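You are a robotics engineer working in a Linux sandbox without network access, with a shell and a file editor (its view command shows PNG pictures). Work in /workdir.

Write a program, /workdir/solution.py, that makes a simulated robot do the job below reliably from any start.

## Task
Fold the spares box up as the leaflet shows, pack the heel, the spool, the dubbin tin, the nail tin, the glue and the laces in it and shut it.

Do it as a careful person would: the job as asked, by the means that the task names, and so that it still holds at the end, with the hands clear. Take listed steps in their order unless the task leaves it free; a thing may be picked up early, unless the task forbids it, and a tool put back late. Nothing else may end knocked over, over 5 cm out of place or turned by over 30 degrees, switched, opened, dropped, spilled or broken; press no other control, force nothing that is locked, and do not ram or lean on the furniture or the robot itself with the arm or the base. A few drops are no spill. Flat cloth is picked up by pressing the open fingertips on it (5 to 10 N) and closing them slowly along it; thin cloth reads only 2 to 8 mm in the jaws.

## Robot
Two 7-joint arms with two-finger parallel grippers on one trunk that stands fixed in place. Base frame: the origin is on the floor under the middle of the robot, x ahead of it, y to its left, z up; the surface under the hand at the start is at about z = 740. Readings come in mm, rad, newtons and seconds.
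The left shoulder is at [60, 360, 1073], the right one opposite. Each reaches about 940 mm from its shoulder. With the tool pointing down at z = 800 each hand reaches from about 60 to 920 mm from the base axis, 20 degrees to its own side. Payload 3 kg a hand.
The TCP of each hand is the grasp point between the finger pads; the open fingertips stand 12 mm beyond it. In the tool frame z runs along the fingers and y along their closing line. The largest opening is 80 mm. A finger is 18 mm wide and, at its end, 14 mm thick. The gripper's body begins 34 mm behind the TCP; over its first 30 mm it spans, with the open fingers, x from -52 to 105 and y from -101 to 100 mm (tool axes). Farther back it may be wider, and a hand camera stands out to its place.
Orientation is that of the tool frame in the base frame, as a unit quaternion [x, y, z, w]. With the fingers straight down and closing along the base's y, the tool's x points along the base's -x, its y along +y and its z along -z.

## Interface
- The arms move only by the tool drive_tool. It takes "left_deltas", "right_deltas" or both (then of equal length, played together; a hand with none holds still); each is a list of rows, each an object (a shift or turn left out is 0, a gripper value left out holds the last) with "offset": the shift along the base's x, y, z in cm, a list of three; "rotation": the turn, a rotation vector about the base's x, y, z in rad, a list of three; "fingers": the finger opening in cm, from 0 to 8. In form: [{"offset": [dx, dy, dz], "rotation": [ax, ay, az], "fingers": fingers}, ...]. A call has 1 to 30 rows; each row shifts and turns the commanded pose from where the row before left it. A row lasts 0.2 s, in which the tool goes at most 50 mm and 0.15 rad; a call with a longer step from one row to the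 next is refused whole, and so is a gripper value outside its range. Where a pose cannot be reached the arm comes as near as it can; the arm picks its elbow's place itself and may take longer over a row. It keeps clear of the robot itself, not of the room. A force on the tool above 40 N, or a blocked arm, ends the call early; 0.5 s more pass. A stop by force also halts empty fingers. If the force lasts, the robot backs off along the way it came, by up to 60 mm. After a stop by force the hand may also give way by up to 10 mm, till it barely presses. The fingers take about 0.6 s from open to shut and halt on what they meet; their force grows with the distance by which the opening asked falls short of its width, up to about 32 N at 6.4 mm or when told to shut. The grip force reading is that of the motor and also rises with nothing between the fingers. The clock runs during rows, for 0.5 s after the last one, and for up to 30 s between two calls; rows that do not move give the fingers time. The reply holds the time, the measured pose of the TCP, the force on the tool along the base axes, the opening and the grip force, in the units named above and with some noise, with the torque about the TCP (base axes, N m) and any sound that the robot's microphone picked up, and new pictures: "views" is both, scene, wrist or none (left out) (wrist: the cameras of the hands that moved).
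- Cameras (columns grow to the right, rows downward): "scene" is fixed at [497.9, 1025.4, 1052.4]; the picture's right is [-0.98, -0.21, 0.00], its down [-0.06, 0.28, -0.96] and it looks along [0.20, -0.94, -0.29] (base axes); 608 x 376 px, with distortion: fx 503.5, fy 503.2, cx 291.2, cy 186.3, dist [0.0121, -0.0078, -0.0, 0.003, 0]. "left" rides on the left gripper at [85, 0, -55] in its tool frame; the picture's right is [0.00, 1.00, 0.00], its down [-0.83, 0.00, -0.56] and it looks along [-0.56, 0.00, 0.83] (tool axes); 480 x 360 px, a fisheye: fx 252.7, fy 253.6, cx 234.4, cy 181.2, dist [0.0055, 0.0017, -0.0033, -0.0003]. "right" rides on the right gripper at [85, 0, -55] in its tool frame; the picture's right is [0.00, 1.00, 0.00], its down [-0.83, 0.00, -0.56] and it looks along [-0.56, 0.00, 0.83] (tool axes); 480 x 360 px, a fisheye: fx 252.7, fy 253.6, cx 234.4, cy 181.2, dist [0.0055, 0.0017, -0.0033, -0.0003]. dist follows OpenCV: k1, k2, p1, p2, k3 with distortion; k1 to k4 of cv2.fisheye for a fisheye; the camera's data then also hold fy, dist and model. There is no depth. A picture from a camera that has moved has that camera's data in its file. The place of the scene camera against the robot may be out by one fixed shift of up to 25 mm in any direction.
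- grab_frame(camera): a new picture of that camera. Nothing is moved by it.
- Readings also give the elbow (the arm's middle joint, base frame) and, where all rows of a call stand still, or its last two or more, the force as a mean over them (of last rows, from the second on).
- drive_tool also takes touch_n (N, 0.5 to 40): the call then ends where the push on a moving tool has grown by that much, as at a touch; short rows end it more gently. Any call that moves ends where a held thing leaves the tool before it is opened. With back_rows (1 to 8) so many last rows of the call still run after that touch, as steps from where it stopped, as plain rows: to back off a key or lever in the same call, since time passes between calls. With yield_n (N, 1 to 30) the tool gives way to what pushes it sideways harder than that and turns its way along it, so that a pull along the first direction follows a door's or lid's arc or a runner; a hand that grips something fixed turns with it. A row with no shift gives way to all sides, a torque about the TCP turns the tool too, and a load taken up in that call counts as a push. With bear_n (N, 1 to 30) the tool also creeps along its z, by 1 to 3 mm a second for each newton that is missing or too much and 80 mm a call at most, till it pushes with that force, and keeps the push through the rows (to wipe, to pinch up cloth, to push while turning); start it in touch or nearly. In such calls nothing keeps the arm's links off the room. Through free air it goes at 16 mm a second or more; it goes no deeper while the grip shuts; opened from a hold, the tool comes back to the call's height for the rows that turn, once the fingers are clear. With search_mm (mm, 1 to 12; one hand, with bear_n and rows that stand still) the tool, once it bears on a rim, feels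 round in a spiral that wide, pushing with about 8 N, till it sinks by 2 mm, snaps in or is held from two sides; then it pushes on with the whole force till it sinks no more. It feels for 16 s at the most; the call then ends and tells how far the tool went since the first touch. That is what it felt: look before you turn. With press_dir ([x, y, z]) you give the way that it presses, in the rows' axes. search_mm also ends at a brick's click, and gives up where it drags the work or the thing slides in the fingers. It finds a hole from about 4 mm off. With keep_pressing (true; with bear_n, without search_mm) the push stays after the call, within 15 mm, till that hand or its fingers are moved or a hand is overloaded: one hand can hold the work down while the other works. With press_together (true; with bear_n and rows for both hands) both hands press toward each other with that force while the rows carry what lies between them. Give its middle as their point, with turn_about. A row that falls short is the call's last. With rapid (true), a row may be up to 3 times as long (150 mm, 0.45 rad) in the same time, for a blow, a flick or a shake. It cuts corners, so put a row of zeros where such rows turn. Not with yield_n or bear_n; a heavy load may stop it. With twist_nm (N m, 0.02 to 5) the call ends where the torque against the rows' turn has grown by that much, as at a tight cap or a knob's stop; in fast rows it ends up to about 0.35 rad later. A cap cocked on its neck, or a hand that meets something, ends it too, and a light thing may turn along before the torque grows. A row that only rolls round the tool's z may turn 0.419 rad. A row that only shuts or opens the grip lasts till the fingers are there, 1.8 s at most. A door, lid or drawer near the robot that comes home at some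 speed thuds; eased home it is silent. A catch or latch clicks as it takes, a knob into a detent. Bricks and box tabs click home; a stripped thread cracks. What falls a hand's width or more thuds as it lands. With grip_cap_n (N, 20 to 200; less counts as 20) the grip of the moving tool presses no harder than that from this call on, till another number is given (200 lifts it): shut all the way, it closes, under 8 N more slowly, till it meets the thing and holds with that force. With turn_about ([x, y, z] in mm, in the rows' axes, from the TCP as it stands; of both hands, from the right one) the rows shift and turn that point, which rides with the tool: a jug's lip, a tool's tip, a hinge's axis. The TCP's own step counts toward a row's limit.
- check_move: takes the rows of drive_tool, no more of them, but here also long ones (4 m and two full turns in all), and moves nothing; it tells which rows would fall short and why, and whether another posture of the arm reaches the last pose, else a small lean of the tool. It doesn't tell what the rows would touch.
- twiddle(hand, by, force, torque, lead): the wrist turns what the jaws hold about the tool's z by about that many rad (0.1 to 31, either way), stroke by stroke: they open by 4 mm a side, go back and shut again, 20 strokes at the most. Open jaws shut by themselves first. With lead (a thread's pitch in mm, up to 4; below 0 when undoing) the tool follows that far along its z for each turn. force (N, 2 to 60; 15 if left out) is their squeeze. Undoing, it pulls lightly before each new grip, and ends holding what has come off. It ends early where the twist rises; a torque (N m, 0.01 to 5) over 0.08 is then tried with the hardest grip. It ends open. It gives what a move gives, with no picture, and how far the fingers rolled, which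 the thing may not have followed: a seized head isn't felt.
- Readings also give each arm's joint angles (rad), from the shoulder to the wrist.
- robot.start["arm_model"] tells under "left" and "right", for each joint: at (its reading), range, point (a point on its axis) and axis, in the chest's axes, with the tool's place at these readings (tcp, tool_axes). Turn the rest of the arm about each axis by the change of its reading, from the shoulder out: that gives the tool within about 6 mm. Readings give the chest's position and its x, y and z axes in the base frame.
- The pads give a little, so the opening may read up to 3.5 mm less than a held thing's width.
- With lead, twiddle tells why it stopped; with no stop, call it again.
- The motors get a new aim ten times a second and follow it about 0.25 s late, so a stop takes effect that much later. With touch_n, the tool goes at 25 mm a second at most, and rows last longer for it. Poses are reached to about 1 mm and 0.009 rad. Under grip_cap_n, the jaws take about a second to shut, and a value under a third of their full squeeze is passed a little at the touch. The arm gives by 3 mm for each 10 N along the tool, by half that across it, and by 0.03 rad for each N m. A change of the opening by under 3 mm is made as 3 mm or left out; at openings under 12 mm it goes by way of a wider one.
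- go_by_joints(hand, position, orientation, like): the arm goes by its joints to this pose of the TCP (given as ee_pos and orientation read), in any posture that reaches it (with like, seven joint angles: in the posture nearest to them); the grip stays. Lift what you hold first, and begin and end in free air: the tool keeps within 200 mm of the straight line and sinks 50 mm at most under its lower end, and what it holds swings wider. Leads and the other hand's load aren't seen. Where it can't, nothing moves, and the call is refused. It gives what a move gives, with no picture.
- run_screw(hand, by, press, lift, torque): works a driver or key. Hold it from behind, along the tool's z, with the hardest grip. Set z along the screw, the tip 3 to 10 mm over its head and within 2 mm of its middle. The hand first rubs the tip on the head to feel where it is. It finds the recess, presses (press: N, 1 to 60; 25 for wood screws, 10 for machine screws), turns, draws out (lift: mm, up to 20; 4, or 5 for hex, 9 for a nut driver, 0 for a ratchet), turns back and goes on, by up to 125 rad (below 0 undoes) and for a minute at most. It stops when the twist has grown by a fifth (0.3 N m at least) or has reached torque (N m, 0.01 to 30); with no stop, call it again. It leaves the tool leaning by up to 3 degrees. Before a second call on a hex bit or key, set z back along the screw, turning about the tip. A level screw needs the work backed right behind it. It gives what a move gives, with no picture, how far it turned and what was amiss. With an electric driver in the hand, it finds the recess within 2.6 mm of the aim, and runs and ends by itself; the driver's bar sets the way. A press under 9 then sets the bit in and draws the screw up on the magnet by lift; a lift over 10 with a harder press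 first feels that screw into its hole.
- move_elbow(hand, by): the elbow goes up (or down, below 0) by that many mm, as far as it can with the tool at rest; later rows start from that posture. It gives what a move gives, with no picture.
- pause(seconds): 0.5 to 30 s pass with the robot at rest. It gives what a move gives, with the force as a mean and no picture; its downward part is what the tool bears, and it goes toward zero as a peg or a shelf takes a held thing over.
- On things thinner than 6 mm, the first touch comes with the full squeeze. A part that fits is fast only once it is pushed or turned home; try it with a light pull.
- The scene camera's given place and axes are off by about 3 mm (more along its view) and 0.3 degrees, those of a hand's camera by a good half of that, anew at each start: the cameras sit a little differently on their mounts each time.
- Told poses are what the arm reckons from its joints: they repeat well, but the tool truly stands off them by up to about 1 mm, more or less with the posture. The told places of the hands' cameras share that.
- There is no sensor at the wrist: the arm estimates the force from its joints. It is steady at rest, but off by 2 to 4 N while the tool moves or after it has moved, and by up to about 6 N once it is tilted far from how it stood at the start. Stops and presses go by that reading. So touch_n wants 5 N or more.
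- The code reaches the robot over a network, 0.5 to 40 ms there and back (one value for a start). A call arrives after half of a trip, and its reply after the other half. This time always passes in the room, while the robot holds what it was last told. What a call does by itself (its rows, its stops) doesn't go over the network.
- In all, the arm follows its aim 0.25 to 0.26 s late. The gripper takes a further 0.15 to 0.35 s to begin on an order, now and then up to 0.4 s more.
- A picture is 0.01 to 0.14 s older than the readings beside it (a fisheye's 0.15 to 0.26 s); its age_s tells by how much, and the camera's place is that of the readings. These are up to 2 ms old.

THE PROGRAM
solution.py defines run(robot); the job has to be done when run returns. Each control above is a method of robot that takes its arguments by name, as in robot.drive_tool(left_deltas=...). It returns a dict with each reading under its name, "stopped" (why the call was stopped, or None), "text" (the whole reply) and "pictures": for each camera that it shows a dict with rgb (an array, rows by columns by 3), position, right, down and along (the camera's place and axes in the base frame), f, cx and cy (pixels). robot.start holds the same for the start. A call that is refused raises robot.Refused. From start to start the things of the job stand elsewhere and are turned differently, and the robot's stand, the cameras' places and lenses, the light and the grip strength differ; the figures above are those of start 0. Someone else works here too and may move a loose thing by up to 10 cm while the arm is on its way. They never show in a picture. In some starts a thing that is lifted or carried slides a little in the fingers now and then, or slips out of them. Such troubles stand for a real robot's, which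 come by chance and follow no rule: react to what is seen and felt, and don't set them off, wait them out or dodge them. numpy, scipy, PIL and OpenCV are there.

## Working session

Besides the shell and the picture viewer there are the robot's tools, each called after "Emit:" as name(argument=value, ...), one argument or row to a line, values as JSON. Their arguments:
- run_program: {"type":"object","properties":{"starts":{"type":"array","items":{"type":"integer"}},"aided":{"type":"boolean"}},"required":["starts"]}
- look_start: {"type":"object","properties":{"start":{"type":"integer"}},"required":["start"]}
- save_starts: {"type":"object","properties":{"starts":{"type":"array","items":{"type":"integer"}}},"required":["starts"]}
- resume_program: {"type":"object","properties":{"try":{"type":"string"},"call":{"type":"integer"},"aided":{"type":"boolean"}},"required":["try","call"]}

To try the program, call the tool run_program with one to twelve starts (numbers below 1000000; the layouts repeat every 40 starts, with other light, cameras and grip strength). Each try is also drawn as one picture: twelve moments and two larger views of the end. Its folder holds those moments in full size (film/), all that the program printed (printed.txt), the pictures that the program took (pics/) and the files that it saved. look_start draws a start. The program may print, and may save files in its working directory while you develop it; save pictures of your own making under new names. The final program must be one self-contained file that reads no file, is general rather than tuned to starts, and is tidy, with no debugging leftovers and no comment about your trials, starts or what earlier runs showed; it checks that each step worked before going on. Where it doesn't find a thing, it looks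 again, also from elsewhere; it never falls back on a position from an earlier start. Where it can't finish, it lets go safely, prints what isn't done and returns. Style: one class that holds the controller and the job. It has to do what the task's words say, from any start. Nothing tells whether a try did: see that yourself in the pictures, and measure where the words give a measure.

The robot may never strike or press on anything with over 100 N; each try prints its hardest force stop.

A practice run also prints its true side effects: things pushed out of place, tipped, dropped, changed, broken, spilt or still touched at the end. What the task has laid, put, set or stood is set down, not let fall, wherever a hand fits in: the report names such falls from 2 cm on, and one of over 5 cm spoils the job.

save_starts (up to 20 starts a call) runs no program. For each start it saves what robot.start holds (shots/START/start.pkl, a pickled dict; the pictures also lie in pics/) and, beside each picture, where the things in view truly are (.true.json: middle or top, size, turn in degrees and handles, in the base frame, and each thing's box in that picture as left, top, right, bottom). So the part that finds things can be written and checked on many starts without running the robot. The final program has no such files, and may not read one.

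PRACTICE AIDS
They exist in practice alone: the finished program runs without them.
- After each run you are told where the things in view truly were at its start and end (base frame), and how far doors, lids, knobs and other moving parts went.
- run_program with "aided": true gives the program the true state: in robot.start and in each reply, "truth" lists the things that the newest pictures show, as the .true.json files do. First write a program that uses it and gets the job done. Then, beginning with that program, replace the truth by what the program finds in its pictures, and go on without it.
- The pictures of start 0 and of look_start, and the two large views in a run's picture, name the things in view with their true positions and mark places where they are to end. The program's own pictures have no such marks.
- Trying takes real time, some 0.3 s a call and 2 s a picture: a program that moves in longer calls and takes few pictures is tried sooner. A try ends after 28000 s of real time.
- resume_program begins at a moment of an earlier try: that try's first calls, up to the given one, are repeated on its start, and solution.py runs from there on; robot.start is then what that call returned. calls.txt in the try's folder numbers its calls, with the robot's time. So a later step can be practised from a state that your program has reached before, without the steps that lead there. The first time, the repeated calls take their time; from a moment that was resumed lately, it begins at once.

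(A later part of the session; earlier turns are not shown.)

View /workdir/v/m_scene0.png

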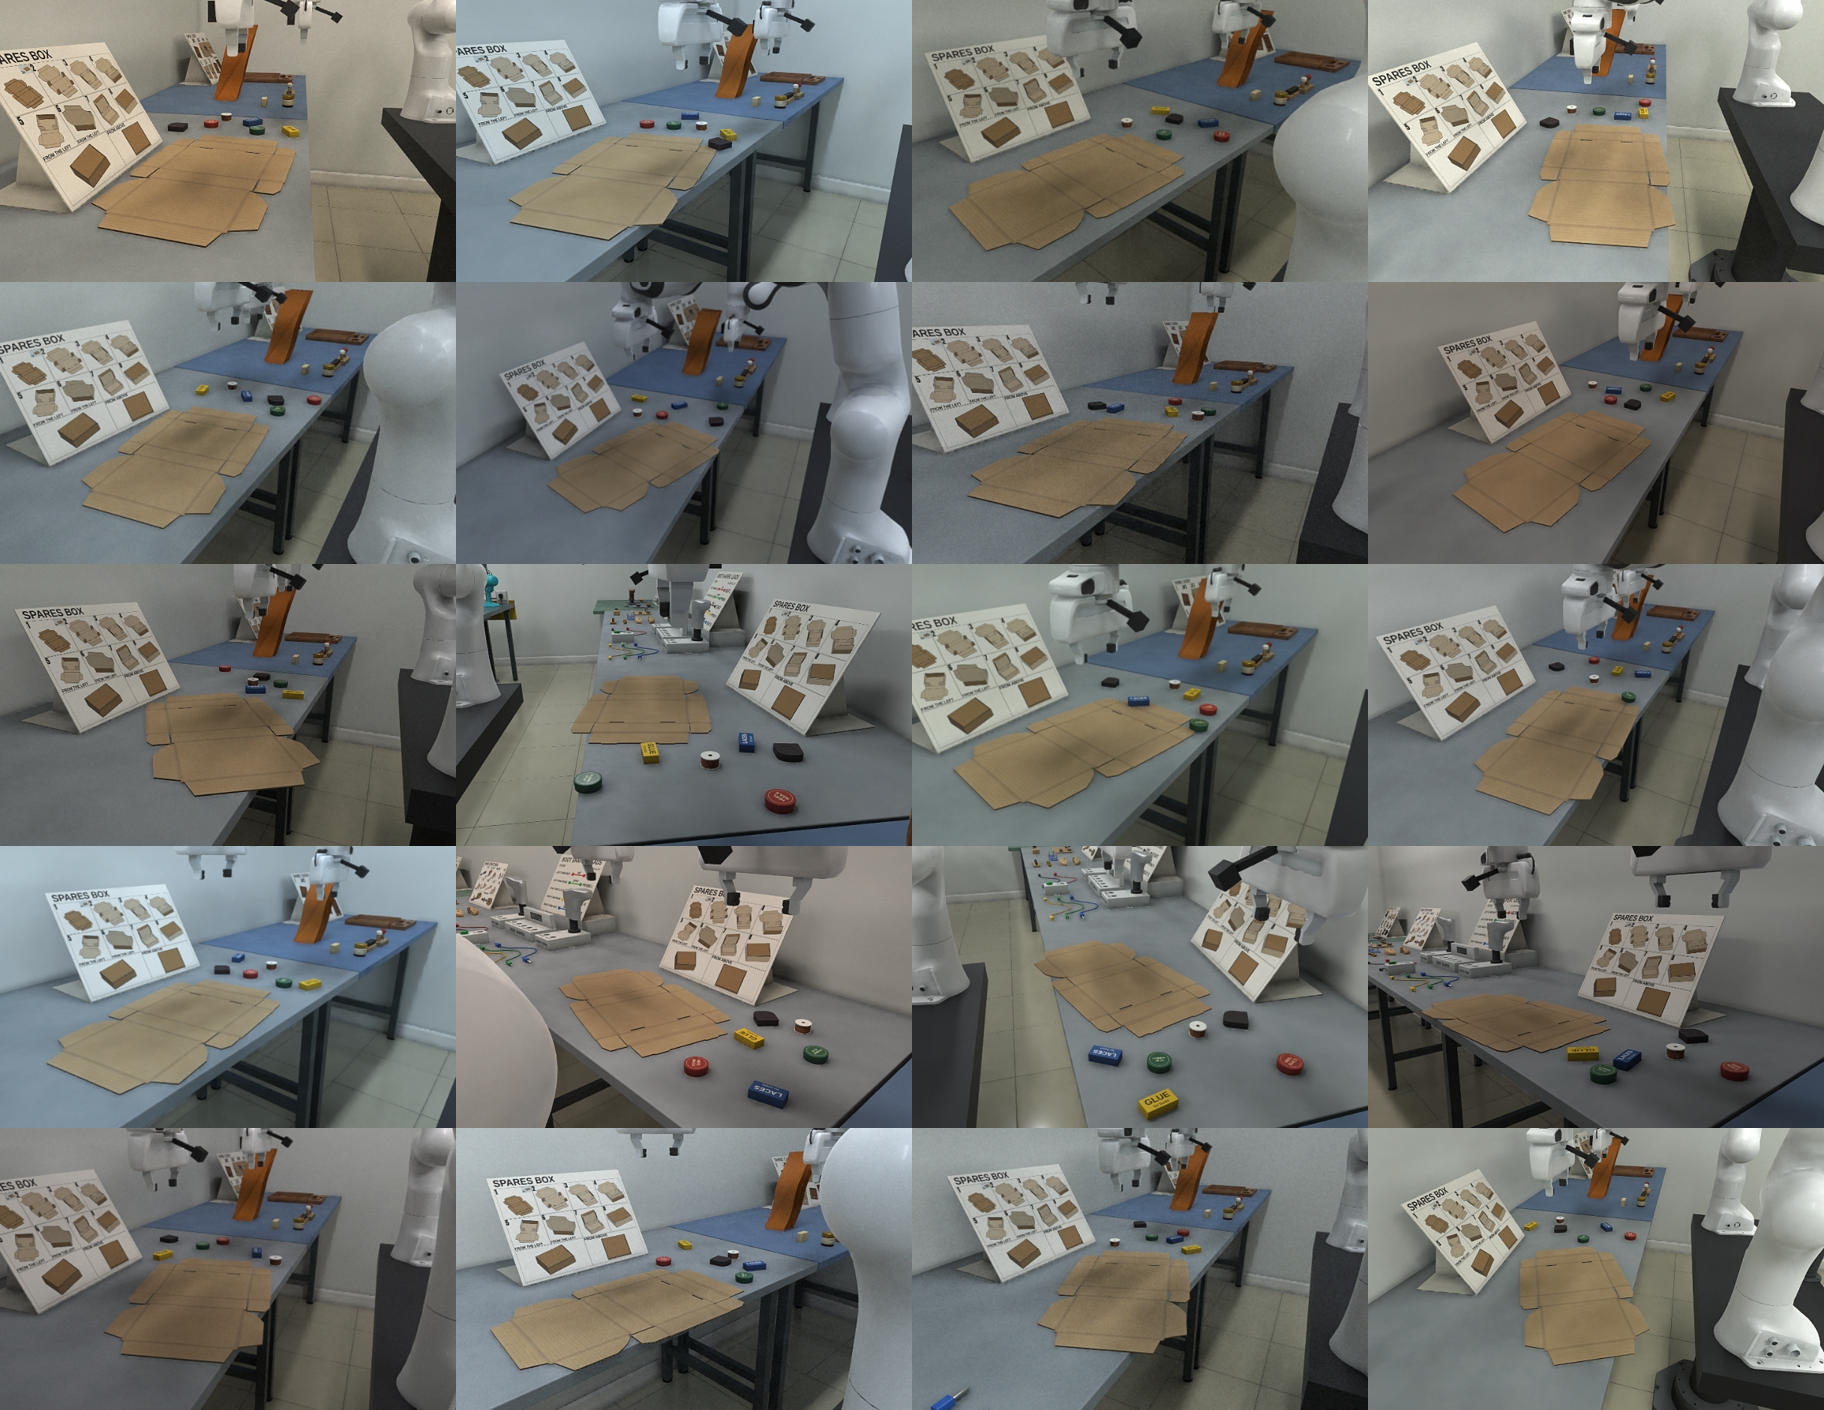

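View /workdir/v/m_left0.png

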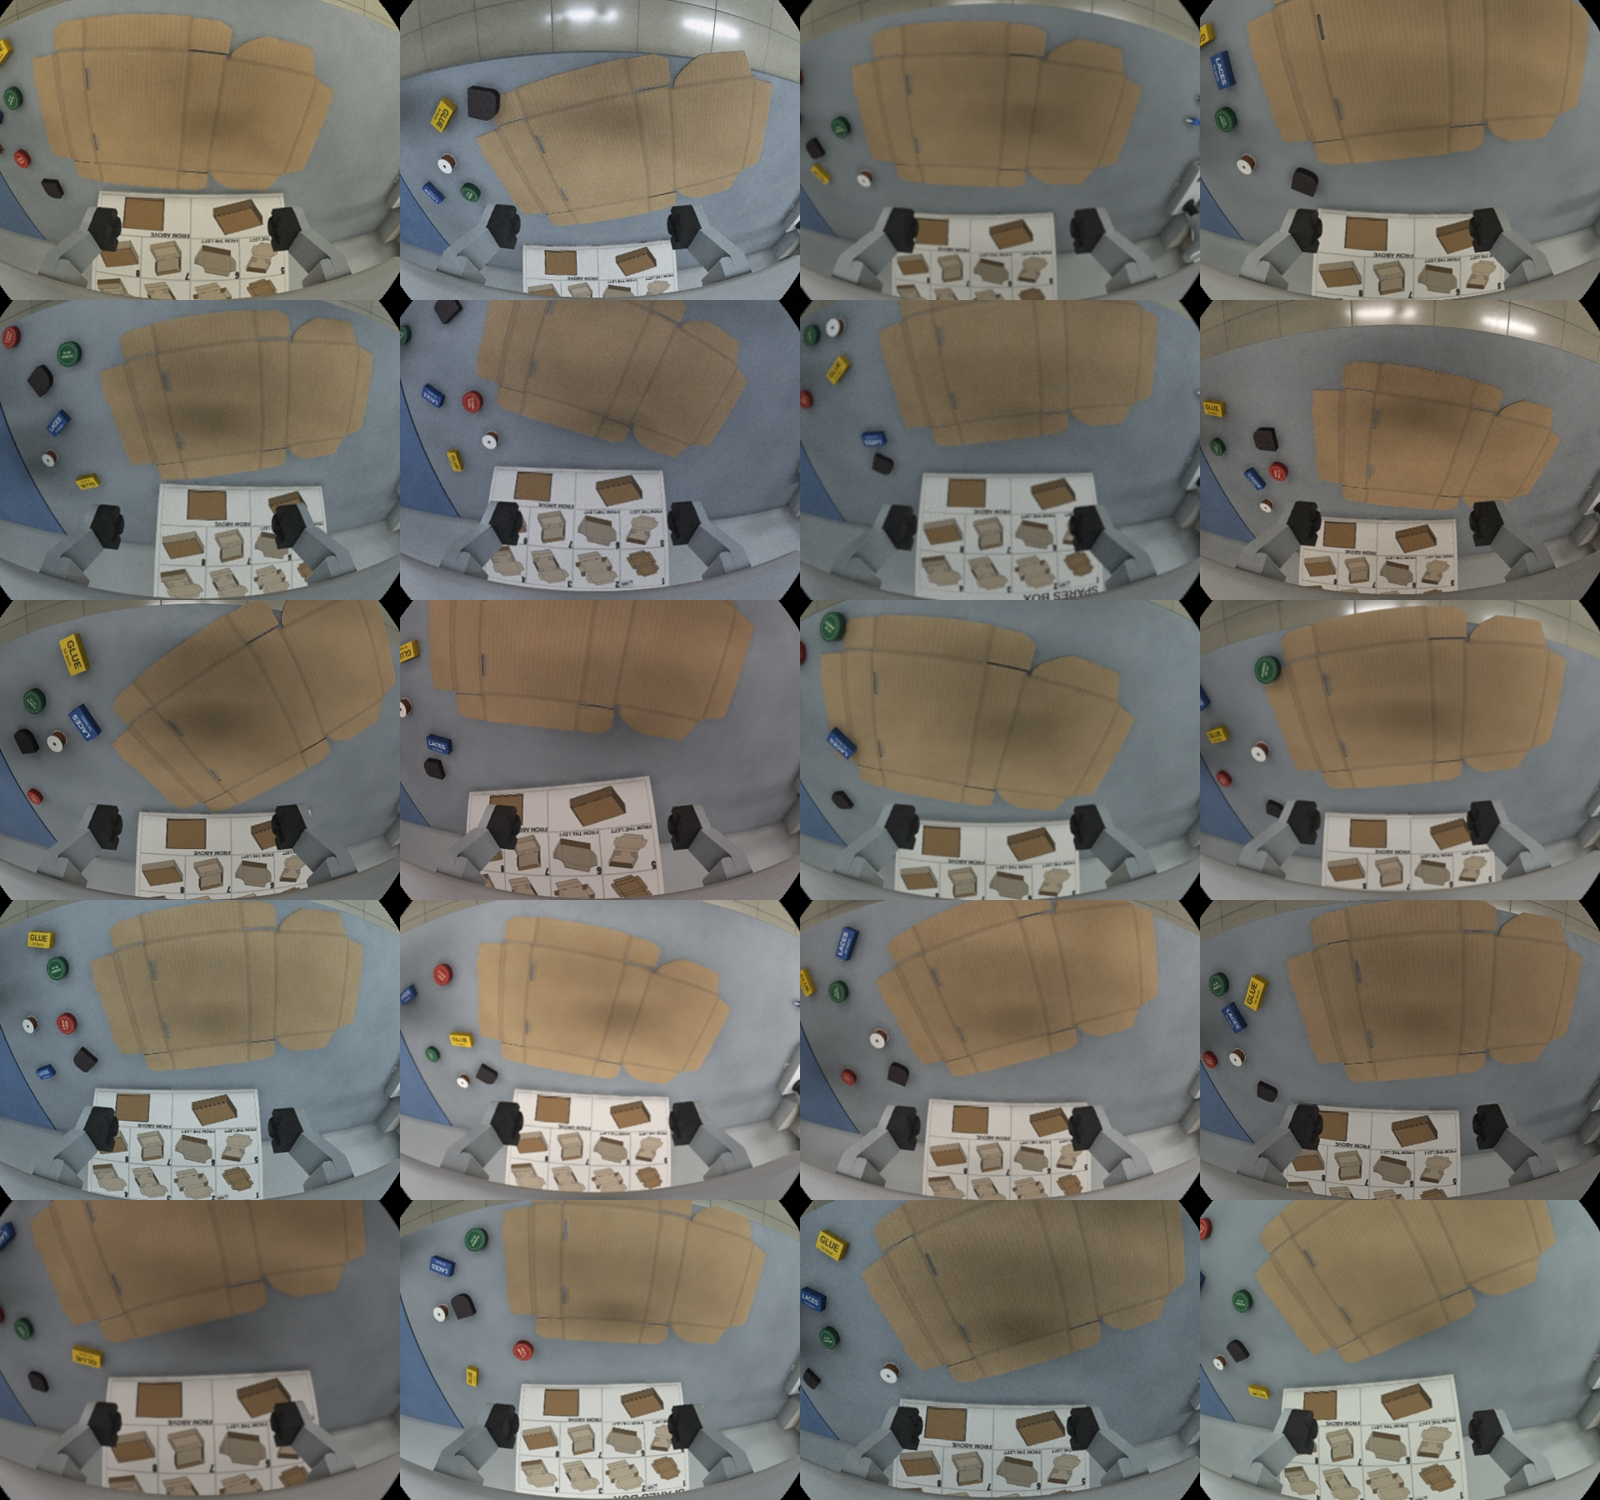

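```bash
cd /workdir
cat > solution.py <<'EOF'
import numpy as np
from scipy.spatial.transform import Rotation as Rot
from PIL import Image
DOWN = np.diag([-1., 1., -1.])
def run(robot):
    st = {'r': robot.start}
    def pose(h):
        r = st['r']
        return np.array(r[h+'_ee_pos']), Rot.from_quat(r[h+'_orientation']).as_matrix()
    def go(h, p, R, f=None, views=None, **kw):
        p0, R0 = pose(h)
        d = np.array(p) - p0
        w = Rot.from_matrix(R @ R0.T).as_rotvec()
        n = int(max(np.linalg.norm(d)/35, np.linalg.norm(w)/0.12)) + 1
        row = {'offset': list(d/n/10), 'rotation': list(w/n)}
        if f is not None: row['fingers'] = f/10
        if views: kw['views'] = views
        st['r'] = robot.drive_tool(**{h+'_deltas': [row]*n}, **kw)
        print(h, p, pose(h)[0], st['r']['stopped'])
        return st['r']
    R = Rot.from_rotvec([0, -np.radians(20), 0]).as_matrix() @ DOWN
    cam = R @ np.array([85, 0, -55.])
    along = R @ np.array([-.56, 0, .83])
    print(along)
    for z, x in [(930, 985), (860, 935)]:
        for y in ([430, 330, 230, 150] if z == 930 else [150, 230, 330, 430]):
            c = np.array([x, y, z]) - along*170
            go('left', c - cam, R, views='wrist')
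    print(st['r']['text'])
    go('left', [600, 300, 950], DOWN)
    R = Rot.from_rotvec([0, np.radians(30), 0]).as_matrix() @ DOWN
    cam = R @ np.array([85, 0, -55.])
    for x, y in [(560, 480), (560, 320), (560, 130), (700, 100), (700, 300), (700, 480)]:
        go('left', np.array([x, y, 900]) - cam, R, views='wrist')
    print([k for k in dir(robot)])
    print(robot.check_move(left_deltas=[{'offset': [0,0,10]},{'offset': [50,0,10]}]))
EOF
```

```text
(no output)
```

Emit:
run_program(
  starts=[0],
  aided=true,
)

```text
start 0: the program ran to its end; ended at 29 s after 16 calls; force stops 0; side effects: none; picture: runs/003_start0/film.png
truly, at the start (base frame, mm): spares box middle [654.0, 224.0, 742.0], turned -6.0 degrees; heel middle [839.0, -29.0, 748.0], turned 179.0 degrees; spares box inside top [655.0, 226.0, 743.0], turned -6.0 degrees; spool middle [715.0, -176.0, 751.0], turned -136.0 degrees; dubbin tin middle [596.0, -39.0, 748.0], turned -50.0 degrees; nail tin middle [746.0, -87.0, 748.0], turned -70.0 degrees; glue middle [499.0, -44.0, 749.0], turned 115.0 degrees; laces middle [620.0, -133.0, 749.0], turned -130.0 degrees; spares box back wall middle [666.0, 337.0, 742.0], turned to -0.1 degrees (shut 90.0, open 0.0); spares box left back ear middle [528.0, 350.0, 742.0], turned to -0.0 degrees (shut 90.0, open 0.0); spares box left side middle [517.0, 238.0, 742.0], turned to -0.0 degrees (shut 90.0, open 0.0); spares box lid middle [677.0, 445.0, 742.0], turned to 0.1 degrees (shut 90.0, open 0.0); spares box left lid wing middle [550.0, 461.0, 742.0], turned to 0.0 degrees (shut 90.0, open 0.0); spares box right back ear middle [803.0, 322.0, 742.0], turned to -0.0 degrees (shut 90.0, open 0.0); spares box front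 wall middle [643.0, 112.0, 742.0], turned to 0.0 degrees (shut 90.0, open 0.0); spares box left front ear middle [506.0, 126.0, 742.0], turned to 0.0 degrees (shut 90.0, open 0.0)
truly, at the end (base frame, mm): spares box middle [654.0, 224.0, 742.0], turned -6.0 degrees; heel middle [839.0, -29.0, 748.0], turned 179.0 degrees; spares box inside top [655.0, 226.0, 743.0], turned -6.0 degrees; spool middle [715.0, -176.0, 751.0], turned -136.0 degrees; dubbin tin middle [596.0, -39.0, 748.0], turned -50.0 degrees; nail tin middle [746.0, -87.0, 748.0], turned -70.0 degrees; glue middle [499.0, -44.0, 749.0], turned 115.0 degrees; laces middle [620.0, -133.0, 749.0], turned -130.0 degrees; spares box right lid wing middle [804.0, 435.0, 742.0], turned to 0.0 degrees (shut 90.0, open 0.0); spares box lid middle [677.0, 445.0, 742.0], turned to 0.1 degrees (shut 90.0, open 0.0); spares box lid flap middle [687.0, 548.0, 741.0], turned to -0.0 degrees (shut 90.0, open 0.0); spares box back wall middle [666.0, 337.0, 742.0], turned to -0.1 degrees (shut 90.0, open 0.0); spares box right back ear middle [803.0, 322.0, 742.0], turned to -0.0 degrees (shut 90.0, open 0.0); spares box left lid wing middle [550.0, 461.0, 742.0], turned to 0.0 degrees (shut 90.0, open 0.0); leaflet middle [936.0, 318.0, 873.0], turned -91.0 degrees; spares box left back ear middle [528.0, 350.0, 742.0], turned to -0.0 degrees (shut 90.0, open 0.0)
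truly, parts that move: spares box back wall turns from 90 (shut) to 0 (open) degrees: -0.1 at the start, -0.1 to -0.1 on the way, -0.1 at the end; spares box left back ear turns from 90 (shut) to 0 (open) degrees: -0 at the start, -0 to -0 on the way, -0 at the end; spares box left side turns from 90 (shut) to 0 (open) degrees: -0 at the start, -0 to -0 on the way, -0 at the end; spares box lid turns from 90 (shut) to 0 (open) degrees: 0.1 at the start, 0.1 to 0.1 on the way, 0.1 at the end; spares box left lid wing turns from 90 (shut) to 0 (open) degrees: 0 at the start, 0 to 0 on the way, 0 at the end; spares box right back ear turns from 90 (shut) to 0 (open) degrees: -0 at the start, -0 to -0 on the way, -0 at the end; spares box front wall turns from 90 (shut) to 0 (open) degrees: 0 at the start, 0 to 0 on the way, 0 at the end; spares box left front ear turns from 90 (shut) to 0 (open) degrees: 0 at the start, 0 to 0 on the way, 0 at the end
.0], 'size': [53.0, 50.0, 16.0], 'yaw': 179.0, 'tilt': 0, 'foot_top_z': [740.0, 756.0]}, {'name': 'spares box inside', 'top': [655.0, 226.0, 743.0], 'size': [196.0, 136.0], 'yaw': -6.0}, {'name': 'spool', 'centre': [715.0, -176.0, 751.0], 'size': [36.0, 36.0, 22.0], 'yaw': -136.0, 'tilt': 0, 'foot_top_z': [740.0, 762.0]}, {'name': 'dubbin tin', 'centre': [596.0, -39.0, 748.0], 'size': [47.0, 47.0, 17.0], 'yaw': -50.0, 'tilt': 0, 'foot_top_z': [740.0, 757.0]}, {'name': 'nail tin', 'centre': [746.0, -87.0, 748.0], 'size': [47.0, 47.0, 17.0], 'yaw': -70.0, 'tilt': 0, 'foot_top_z': [740.0, 757.0]}, {'name': 'glue', 'centre': [499.0, -44.0, 749.0], 'size': [60.0, 30.0, 18.0], 'yaw': 115.0, 'tilt': 0, 'foot_top_z': [740.0, 758.0]}, {'name': 'laces', 'centre': [620.0, -133.0, 749.0], 'size': [60.0, 30.0, 18.0], 'yaw': -130.0, 'tilt':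 0, 'foot_top_z': [740.0, 758.0]}, {'name': 'spares box right lid wing', 'centre': [804.0, 435.0, 742.0], 'handles': [[822.0, 446.0, 742.0]], 'moves': 'turns', 'axis': [-0.1, -0.99, 0.0], 'pivot': [783.0, 434.0, 742.0], 'now': 0.0, 'shut_open': [90.0, 0.0]}, {'name': 'spares box lid', 'centre': [677.0, 445.0, 742.0], 'moves': 'turns', 'axis': [0.99, -0.1, 0.0], 'pivot': [669.0, 363.0, 741.0], 'now': 0.1, 'shut_open': [90.0, 0.0]}, {'name': 'spares box lid flap', 'centre': [687.0, 548.0, 741.0], 'handles': [[689.0, 562.0, 741.0]], 'moves': 'turns', 'axis': [0.99, -0.1, 0.0], 'pivot': [685.0, 525.0, 742.0], 'now': -0.0, 'shut_open': [90.0, 0.0]}, {'name': 'spares box back wall', 'centre': [666.0, 337.0, 742.0], 'moves': 'turns', 'axis': [0.99, -0.1, 0.0], 'pivot': [663.0, 311.0, 742.0], 'now': -0.1, 'shut_open': [90.0, 0.0]}, {'name': 'spares box right back ear', 'centre': [803.0, 322.0, 742.0], 'handles': [[801.0, 345.0, 742.0]], 'moves': 'turns', 'axis': [0.99, -0.1, 0.0], 'pivot': [801.0, 293.0, 742.0], 'now': -0.0, 'shut_open': [90.0, 0.0]}, {'name': 'spares box left lid wing', 'centre': [550.0, 461.0, 742.0], 'handles': [[535.0, 475.0, 742.0]], 'moves': 'turns', 'axis': [0.1, 0.99, 0.0], 'pivot': [570.0, 455.0, 742.0], 'now': 0.0, 'shut_open': [90.0, 0.0]}, {'name': 'leaflet', 'centre': [936.0, 318.0, 873.0], 'size': [420.0, 193.0, 265.0], 'yaw': -91.0, 'tilt': 0, 'foot_top_z': [740.0, 1005.0]}, {'name': 'spares box left back ear', 'centre': [528.0, 350.0, 742.0], 'handles': [[541.0, 372.0, 742.0]], 'moves': 'turns', 'axis': [0.99, -0.1, 0.0], 'pivot': [525.0, 321.0, 742.0], 'now': -0.0, 'shut_open': [90.0, 0.0]}], 'pictures': {}}
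```

```bash
cd /workdir; ls runs/003_start0 runs/003_start0/*/; head -c 2500 runs/003_start0/printed.txt; cat runs/003_start0/calls.txt | cut -c1-200|head -30; grep -o "^\['[^]]*\]" runs/003_start0/printed.txt; grep -o "^{'st.\{400\}" runs/003_start0/printed.txt; python3 -c "
from PIL import Image
import glob
f=sorted(glob.glob('runs/003_start0/pics/*left.png'))
print(f)
M=Image.new('RGB',(480*4,360*2))
for i,n in enumerate(f[-14:-6]): M.paste(Image.open(n).rotate(180),((i%4)*480,(i//4)*360))
M.save('v/a.png')
"
```

```text
runs/003_start0:
calls.txt
film
film.png
pics
printed.txt
solution.py

runs/003_start0/film/:
00_0s.png
01_0s.png
02_6s.png
03_6s.png
04_12s.png
05_12s.png
06_19s.png
07_19s.png
08_25s.png
09_25s.png
10_29s.png
11_29s.png

runs/003_start0/pics/:
000_left.json
000_left.png
000_right.json
000_right.png
000_scene.json
000_scene.png
001_left.json
001_left.png
002_left.json
002_left.png
003_left.json
003_left.png
004_left.json
004_left.png
006_left.json
006_left.png
007_left.json
007_left.png
008_left.json
008_left.png
010_left.json
010_left.png
012_left.json
012_left.png
014_left.json
014_left.png
015_left.json
015_left.png
016_left.json
016_left.png
018_left.json
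018_left.png
019_left.json
019_left.png
[ 0.81010459  0.         -0.58841359]
left [ 945.96720093  430.         1007.41892919] [ 918.4  422.7 1007.1] None
left [ 945.96720093  330.         1007.41892919] [ 920.   411.8 1006.3] None
left [ 945.96720093  230.         1007.41892919] [ 923.5  372.4 1006.5] None
left [ 945.96720093  150.         1007.41892919] [ 924.4  339.4 1006.7] None
left [895.96720093 150.         937.41892919] [896.8 152.4 937.1] None
left [895.96720093 230.         937.41892919] [895.7 227.3 937.6] None
left [895.96720093 330.         937.41892919] [896.  329.9 937.5] None
left [895.96720093 430.         937.41892919] [896.  430.8 937.6] None
time_s: 12.9
left_ee_pos: [896.0, 430.8, 937.6]
left_orientation: [0.0, 0.985, -0.001, 0.174]
left_ft_force: [1.6, -1.4, 1.0]
left_wrist_torque: [0.17, 0.22, -0.02]
left_width: 80.1
left_gripper_force: 0.1
left_joint angles: [-0.099, 0.939, 0.017, 1.077, 0.026, 0.778, -0.108]
left_elbow: [362.0, 388.9, 1193.1]
right_ee_pos: [478.2, -198.0, 1002.2]
right_orientation: [0.0, 1.0, 0.0, 0.0]
right_ft_force: [1.9, -0.4, -3.0]
right_wrist_torque: [0.04, 0.3, 0.0]
right_width: 80.1
right_gripper_force: 0.1
right_joint angles: [0.25, -0.206, 0.12, 2.492, 0.033, 0.853, 0.346]
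right_elbow: [73.1, -347.1, 1399.0]
left joints allow a turn about the tool's z of: [3.84, -2.443]
chest position: [-0.0, 0.1, 1073.0]
chest axes: [[1.0, 0.0001, 0.0], [-0.0001, 1.0, -0.0002], [0.0, 0.0002, 1.0]]
left [600, 300, 950] [600.4 300.3 949.5] None
left [606.11215932 480.         809.86860279] [605.9 478.8 811. ] None
left [606.11215932 320.         809.86860279] [605.3 322.  809.5] None
left [606.11215932 130.         809.86860279] [605.8 129.1 809.7] None
left [746.11215932 100.         809.86860279] [711.2 106.8 810.2] None
left [746.11215932 300.         809.86860279] [746.2 300.3 809.6] None
left [746.11215932 480.         809.86860279] [744.1 481.1 810.5] None
['Refused', '__class__', '__delattr__', '__dict__', '__dir__', '__doc__', '__eq__', '__firstlineno__', '__format__', '__ge__', '__getattr__', '__getattribute__', '__getstate__', '__gt__', '__hash__', '__init__', '__init_subclass__', '__le__', '__lt__', '__module__', '__ne__', '__new__', '__reduce__', '__reduce_ex__', '__repr__', '__setattr__', '__sizeof__', '__static_attributes__', '__str__', '__subclasshook__', '__weakref__', '_answer', '_n', 'start']
{'stopped': None, 'text': 'left hand would fall short: row 1, 2 (row 1: the arm is stretched; short by 100.0 mm and 0.0 rad; no clear posture reaches the l1 2.9 s drive_tool
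2 3.6 s drive_tool
3 4.9 s drive_tool
4 5.9 s drive_tool
5 8.5 s drive_tool
6 10.4 s drive_tool
7 11.7 s drive_tool
8 12.9 s drive_tool
9 16.2 s drive_tool
10 18.9 s drive_tool
11 21.1 s drive_tool
12 23.0 s drive_tool
13 25.2 s drive_tool
14 26.9 s drive_tool
15 29.1 s drive_tool
16 29.2 s check_move
['Refused', '__class__', '__delattr__', '__dict__', '__dir__', '__doc__', '__eq__', '__firstlineno__', '__format__', '__ge__', '__getattr__', '__getattribute__', '__getstate__', '__gt__', '__hash__', '__init__', '__init_subclass__', '__le__', '__lt__', '__module__', '__ne__', '__new__', '__reduce__', '__reduce_ex__', '__repr__', '__setattr__', '__sizeof__', '__static_attributes__', '__str__', '__subclasshook__', '__weakref__', '_answer', '_n', 'start']
{'stopped': None, 'text': 'left hand would fall short: row 1, 2 (row 1: the arm is stretched; short by 100.0 mm and 0.0 rad; no clear posture reaches the last pose from here)', 'left hand would fall short': 'row 1, 2 (row 1: the arm is stretched; short by 100.0 mm and 0.0 rad; no clear posture reaches the last pose from here)', 'truth': [{'name': 'spares box', 'centre': [654.0, 224.0, 742.0], 'size': 
['runs/003_start0/pics/000_left.png', 'runs/003_start0/pics/001_left.png', 'runs/003_start0/pics/002_left.png', 'runs/003_start0/pics/003_left.png', 'runs/003_start0/pics/004_left.png', 'runs/003_start0/pics/006_left.png', 'runs/003_start0/pics/007_left.png', 'runs/003_start0/pics/008_left.png', 'runs/003_start0/pics/010_left.png', 'runs/003_start0/pics/012_left.png', 'runs/003_start0/pics/014_left.png', 'runs/003_start0/pics/015_left.png', 'runs/003_start0/pics/016_left.png', 'runs/003_start0/pics/018_left.png', 'runs/003_start0/pics/019_left.png']
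```

View /workdir/v/a.png

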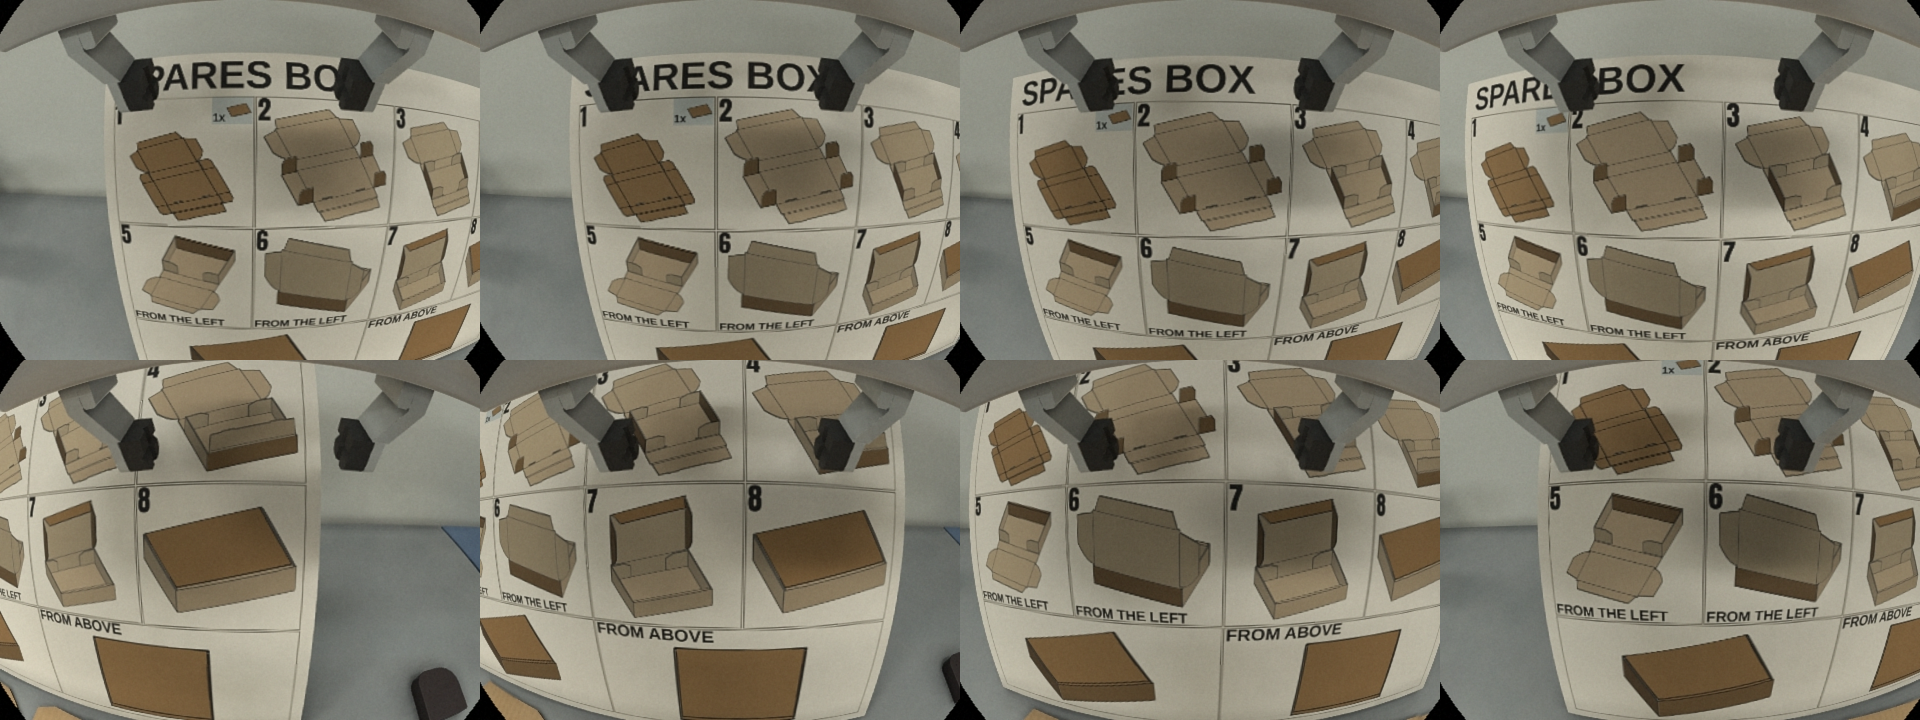

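```bash
cd /workdir
cat > lib.py <<'EOF'
import numpy as np, cv2, json, glob, pickle
from PIL import Image
def load(path):
    c = json.load(open(path.replace('.png', '.json')))
    for k in ('position','right','down','along','dist'): c[k] = np.array(c[k], float)
    c['rgb'] = np.array(Image.open(path).convert('RGB'))
    return c
def project(c, P):
    d = np.asarray(P, float) - c['position']
    x, y, z = d @ c['right'], d @ c['down'], d @ c['along']
    k = c['dist']
    if c['model'] == 'fisheye':
        r = np.hypot(x, y); t = np.arctan2(r, z); t2 = t*t
        s = t*(1+t2*(k[0]+t2*(k[1]+t2*(k[2]+t2*k[3]))))/np.maximum(r, 1e-9)
        u, v = x*s, y*s
        bad = t > 1.2
    else:
        zz = np.maximum(z, 1e-6); a, b = x/zz, y/zz; r2 = a*a+b*b
        g = 1+r2*(k[0]+r2*(k[1]+r2*k[4]))
        u = a*g+2*k[2]*a*b+k[3]*(r2+2*a*a); v = b*g+k[2]*(r2+2*b*b)+2*k[3]*a*b
        bad = (z <= 0) | (r2 > 1.5)
    out = np.stack([c['f']*u+c['cx'], c['fy']*v+c['cy']], -1)
    out[bad] = -1000
    return out
def ortho(c, centre, yaw, xr, yr, z, s=2):
    xs = np.arange(xr[0], xr[1], 1/s); ys = np.arange(yr[1], yr[0], -1/s)
    X, Y = np.meshgrid(xs, ys); cs, sn = np.cos(yaw), np.sin(yaw)
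    P = np.stack([centre[0]+cs*X-sn*Y, centre[1]+sn*X+cs*Y, np.full_like(X, z)], -1)
    uv = project(c, P).astype(np.float32)
    return cv2.remap(c['rgb'], uv[..., 0], uv[..., 1], cv2.INTER_CUBIC)
def grid(im, xr, yr, s, step=10):
    im = im.copy()
    for x in range(int(np.ceil(xr[0]/step))*step, xr[1], step):
        u = int((x-xr[0])*s); cv2.line(im, (u, 0), (u, 8), (255,255,0), 1)
        if x % (2*step) == 0: cv2.putText(im, str(x), (u-10, 20), 0, .35, (255,255,0), 1)
        for y in range(int(np.ceil(yr[0]/step))*step, yr[1], step):
            v = int((yr[1]-y)*s)
            if 0 <= v < im.shape[0] and u < im.shape[1]: im[v, u] = (0, 0, 255)
    for y in range(int(np.ceil(yr[0]/step))*step, yr[1], step):
        v = int((yr[1]-y)*s); cv2.line(im, (0, v), (8, v), (255,255,0), 1)
        if y % (2*step) == 0: cv2.putText(im, str(y), (10, v+4), 0, .35, (255,255,0), 1)
    return im
EOF
python3 -c "
from lib import *
yaw=np.radians(-5.85)
xr=(-180,180);yr=(-210,370)
f=sorted(glob.glob('runs/003_start0/pics/*left.png'))[-6:]
S=2.5
acc=0;W=0
for n in f:
    c=load(n); o=ortho(c,(654,224),yaw,xr,yr,743,S).astype(float)
    xs=np.arange(xr[0],xr[1],1/S);ys=np.arange(yr[1],yr[0],-1/S);X,Y=np.meshgrid(xs,ys)
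    cs,sn=np.cos(yaw),np.sin(yaw)
    P=np.stack([654+cs*X-sn*Y,224+sn*X+cs*Y,X*0+743],-1)
    uv=project(c,P); ok=(uv[...,0]>25)&(uv[...,0]<455)&(uv[...,1]>2)&(uv[...,1]<240)
    w=ok/np.linalg.norm(P-c['position'],axis=-1)**30*1e60
    acc=acc+o*w[...,None];W=W+w
o=(acc/np.maximum(W,1e-40)[...,None]).astype(np.uint8)
Image.fromarray(grid(o,xr,yr,S)).save('v/a.png')
"
```

```text
(no output)
```

View /workdir/v/a.png

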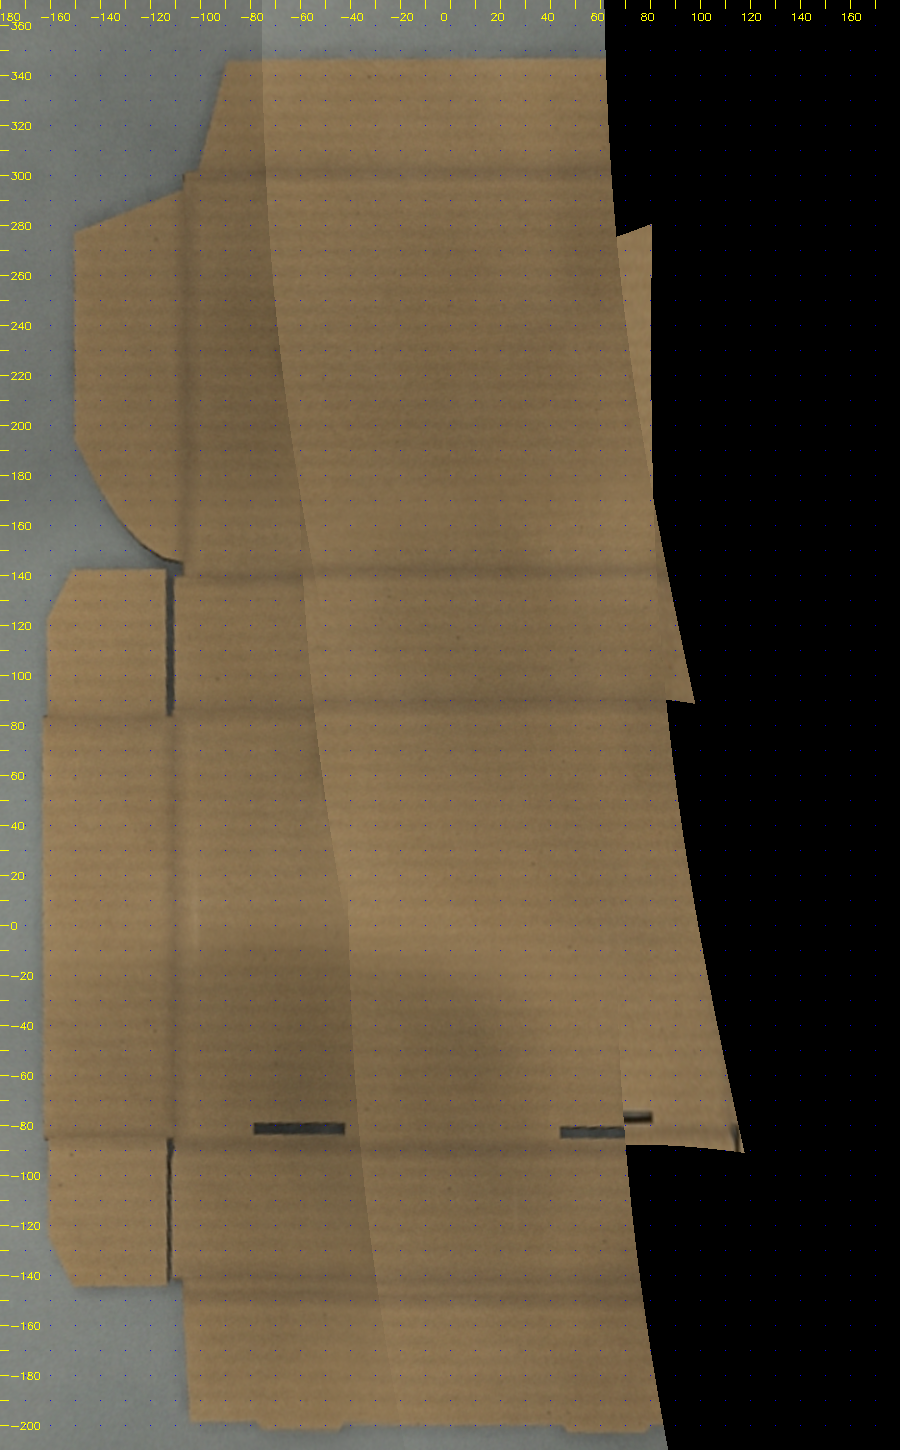

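```bash
cd /workdir
pip list 2>/dev/null | head -30
cat > core.py <<'EOF'
import numpy as np, time
from scipy.spatial.transform import Rotation as Rot
DOWN = np.diag([-1., 1., -1.])
rad = np.radians
np.set_printoptions(precision=1, suppress=True, linewidth=200)
def rot(axis, deg):
    a = np.array({'x': (1,0,0), 'y': (0,1,0), 'z': (0,0,1)}[axis] if isinstance(axis, str) else axis, float)
    return Rot.from_rotvec(a/np.linalg.norm(a)*rad(deg)).as_matrix()
def V(*a): return np.array(a, float)
class Core:
    def __init__(s, robot):
        s.robot = robot; s.r = robot.start; s.aim = {}; s.T = {}
        for h in ('left', 'right'): s.sync(h)
        s.take(robot.start)
        s.c = V(0,0,0); s.B = np.eye(3)
    def take(s, r):
        s.r = r
        for t in r.get('truth', []): s.T[t['name'].replace('spares box ', '')] = t
        return r
    def frame(s):
        b = s.T['spares box']; s.c = V(b['centre'][0], b['centre'][1], 740); s.B = rot('z', b['yaw'])
    def W(s, u, v, z): return s.c + s.B @ V(u, v, z)
    def L(s, p): return s.B.T @ (np.array(p) - s.c)
    def pose(s, h): return np.array(s.r[h+'_ee_pos']), Rot.from_quat(s.r[h+'_orientation']).as_matrix()
    def force(s, h): return np.array(s.r[h+'_ft_force'])
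    def sync(s, h): s.aim[h] = s.pose(h)
    def drive(s, ways, mm=40, ang=.13, f=None, hold=0, **kw):
        rows = {h: [] for h in ways}
        for i in range(len(next(iter(ways.values())))):
            seg = {}; n = 1
            for h, w in ways.items():
                p, R = w[i]; p0, R0 = s.aim[h]
                d = np.array(p) - p0; a = Rot.from_matrix(R @ R0.T).as_rotvec()
                seg[h] = d, a; s.aim[h] = np.array(p, float), R
                n = max(n, int(np.ceil(max(np.linalg.norm(d)/mm, np.linalg.norm(a)/ang)-1e-6)))
            for h, (d, a) in seg.items():
                rows[h] += [{'offset': list(d/n/10), 'rotation': list(a/n)} for _ in range(n)]
        for h in rows:
            rows[h] += [{'offset': [0,0,0]} for _ in range(hold)]
            if f is not None: rows[h][0]['fingers'] = f/10
        n = len(next(iter(rows.values())))
        views = kw.pop('views', None)
        for i in range(0, n, 30):
            k = dict(kw)
            if views and i+30 >= n: k['views'] = views
            s.take(s.robot.drive_tool(**{h+'_deltas': r[i:i+30] for h, r in rows.items()}, **k))
            if s.r['stopped']: break
        if s.r['stopped'] or 'bear_n' in kw or 'yield_n' in kw:
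            for h in ways: s.sync(h)
        return s.r
    def go(s, h, p, R=None, **kw):
        return s.drive({h: [(p, s.aim[h][1] if R is None else R)]}, **kw)
    def by(s, h, d, **kw): return s.go(h, s.aim[h][0]+np.array(d), **kw)
    def tip(s, h, p, R, off=(0,0,12), **kw): return s.go(h, np.array(p) - R @ np.array(off, float), R, **kw)
    def look(s, cam='scene'): 
        r = s.robot.grab_frame(camera=cam)
        for t in r.get('truth', []): s.T[t['name'].replace('spares box ', '')] = t
        return r
    def angles(s):
        return ' '.join(''.join(w[0] for w in n.split()).upper()+('d' if n=='lid' else 'l' if n=='lid flap' else '')+'=%.0f' % t['now'] for n, t in sorted(s.T.items()) if 'now' in t)
    def log(s, tag, h):
        b = s.T.get('spares box', {})
        print(tag, h[0], 'tcp', s.L(s.pose(h)[0]), 'err', s.B.T@(s.pose(h)[0]-s.aim[h][0]), 'F', s.B.T@s.force(h), 'w', s.r[h+'_width'], s.r['stopped'] or '', '|', s.angles(), '|', b.get('centre'), b.get('yaw'), b.get('tilt'), s.r.get('sound', ''))
EOF
cat > mk.sh <<'EOF'
#!/bin/sh
cat core.py "$1" > solution.py; python3 -m py_compile solution.py
EOF
chmod +x mk.sh
cat > e1.py <<'EOF'
def run(robot):
    s = Core(robot); h = 'right'
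    P = V(600, -330, 740)
    s.go(h, P+V(0,0,60), DOWN, f=0)
    for i in range(3):
        print('settle', s.pose(h)[0]-s.aim[h][0], s.force(h), s.r['time_s']); s.by(h, (0,0,0))
    for ax, a in [('x',0),('x',5),('x',10),('x',20),('x',-20),('y',5),('y',10),('y',20),('y',30),('y',45),('y',-10),('y',-20)]:
        R = rot(ax, a) @ DOWN
        s.tip(h, P+V(0,0,16), R, hold=2); f0 = s.force(h); e0 = s.pose(h)[0]-s.aim[h][0]
        s.by(h, (0,0,-25), touch_n=5, mm=1.5)
        if a == 0: print(s.r['text'][:900])
        p, Rm = s.pose(h); f = s.force(h)-f0
        s.by(h, (0,0,15), hold=2)
        print(ax, a, 'tip', p+Rm@V(0,0,12)-P, 'df', f, 'f0', f0, 'e0', e0, 'after', s.pose(h)[0]-s.aim[h][0], s.force(h))
        s.sync(h)
    s.tip(h, V(560,-200,900), DOWN)
    R = rot('x', 56) @ rot('z', 90) @ DOWN
    s.go('left', V(560, 100, 900), DOWN, f=30)
    s.go('right', V(560, -90, 900), rot('x', 50) @ rot('z', 90) @ DOWN, f=80, views='wrist')
    s.go('left', V(560, 100, 900), rot('z', 90) @ DOWN, f=30)
    s.look('right')
EOF
./mk.sh e1.py
```

```text
(no output)
```

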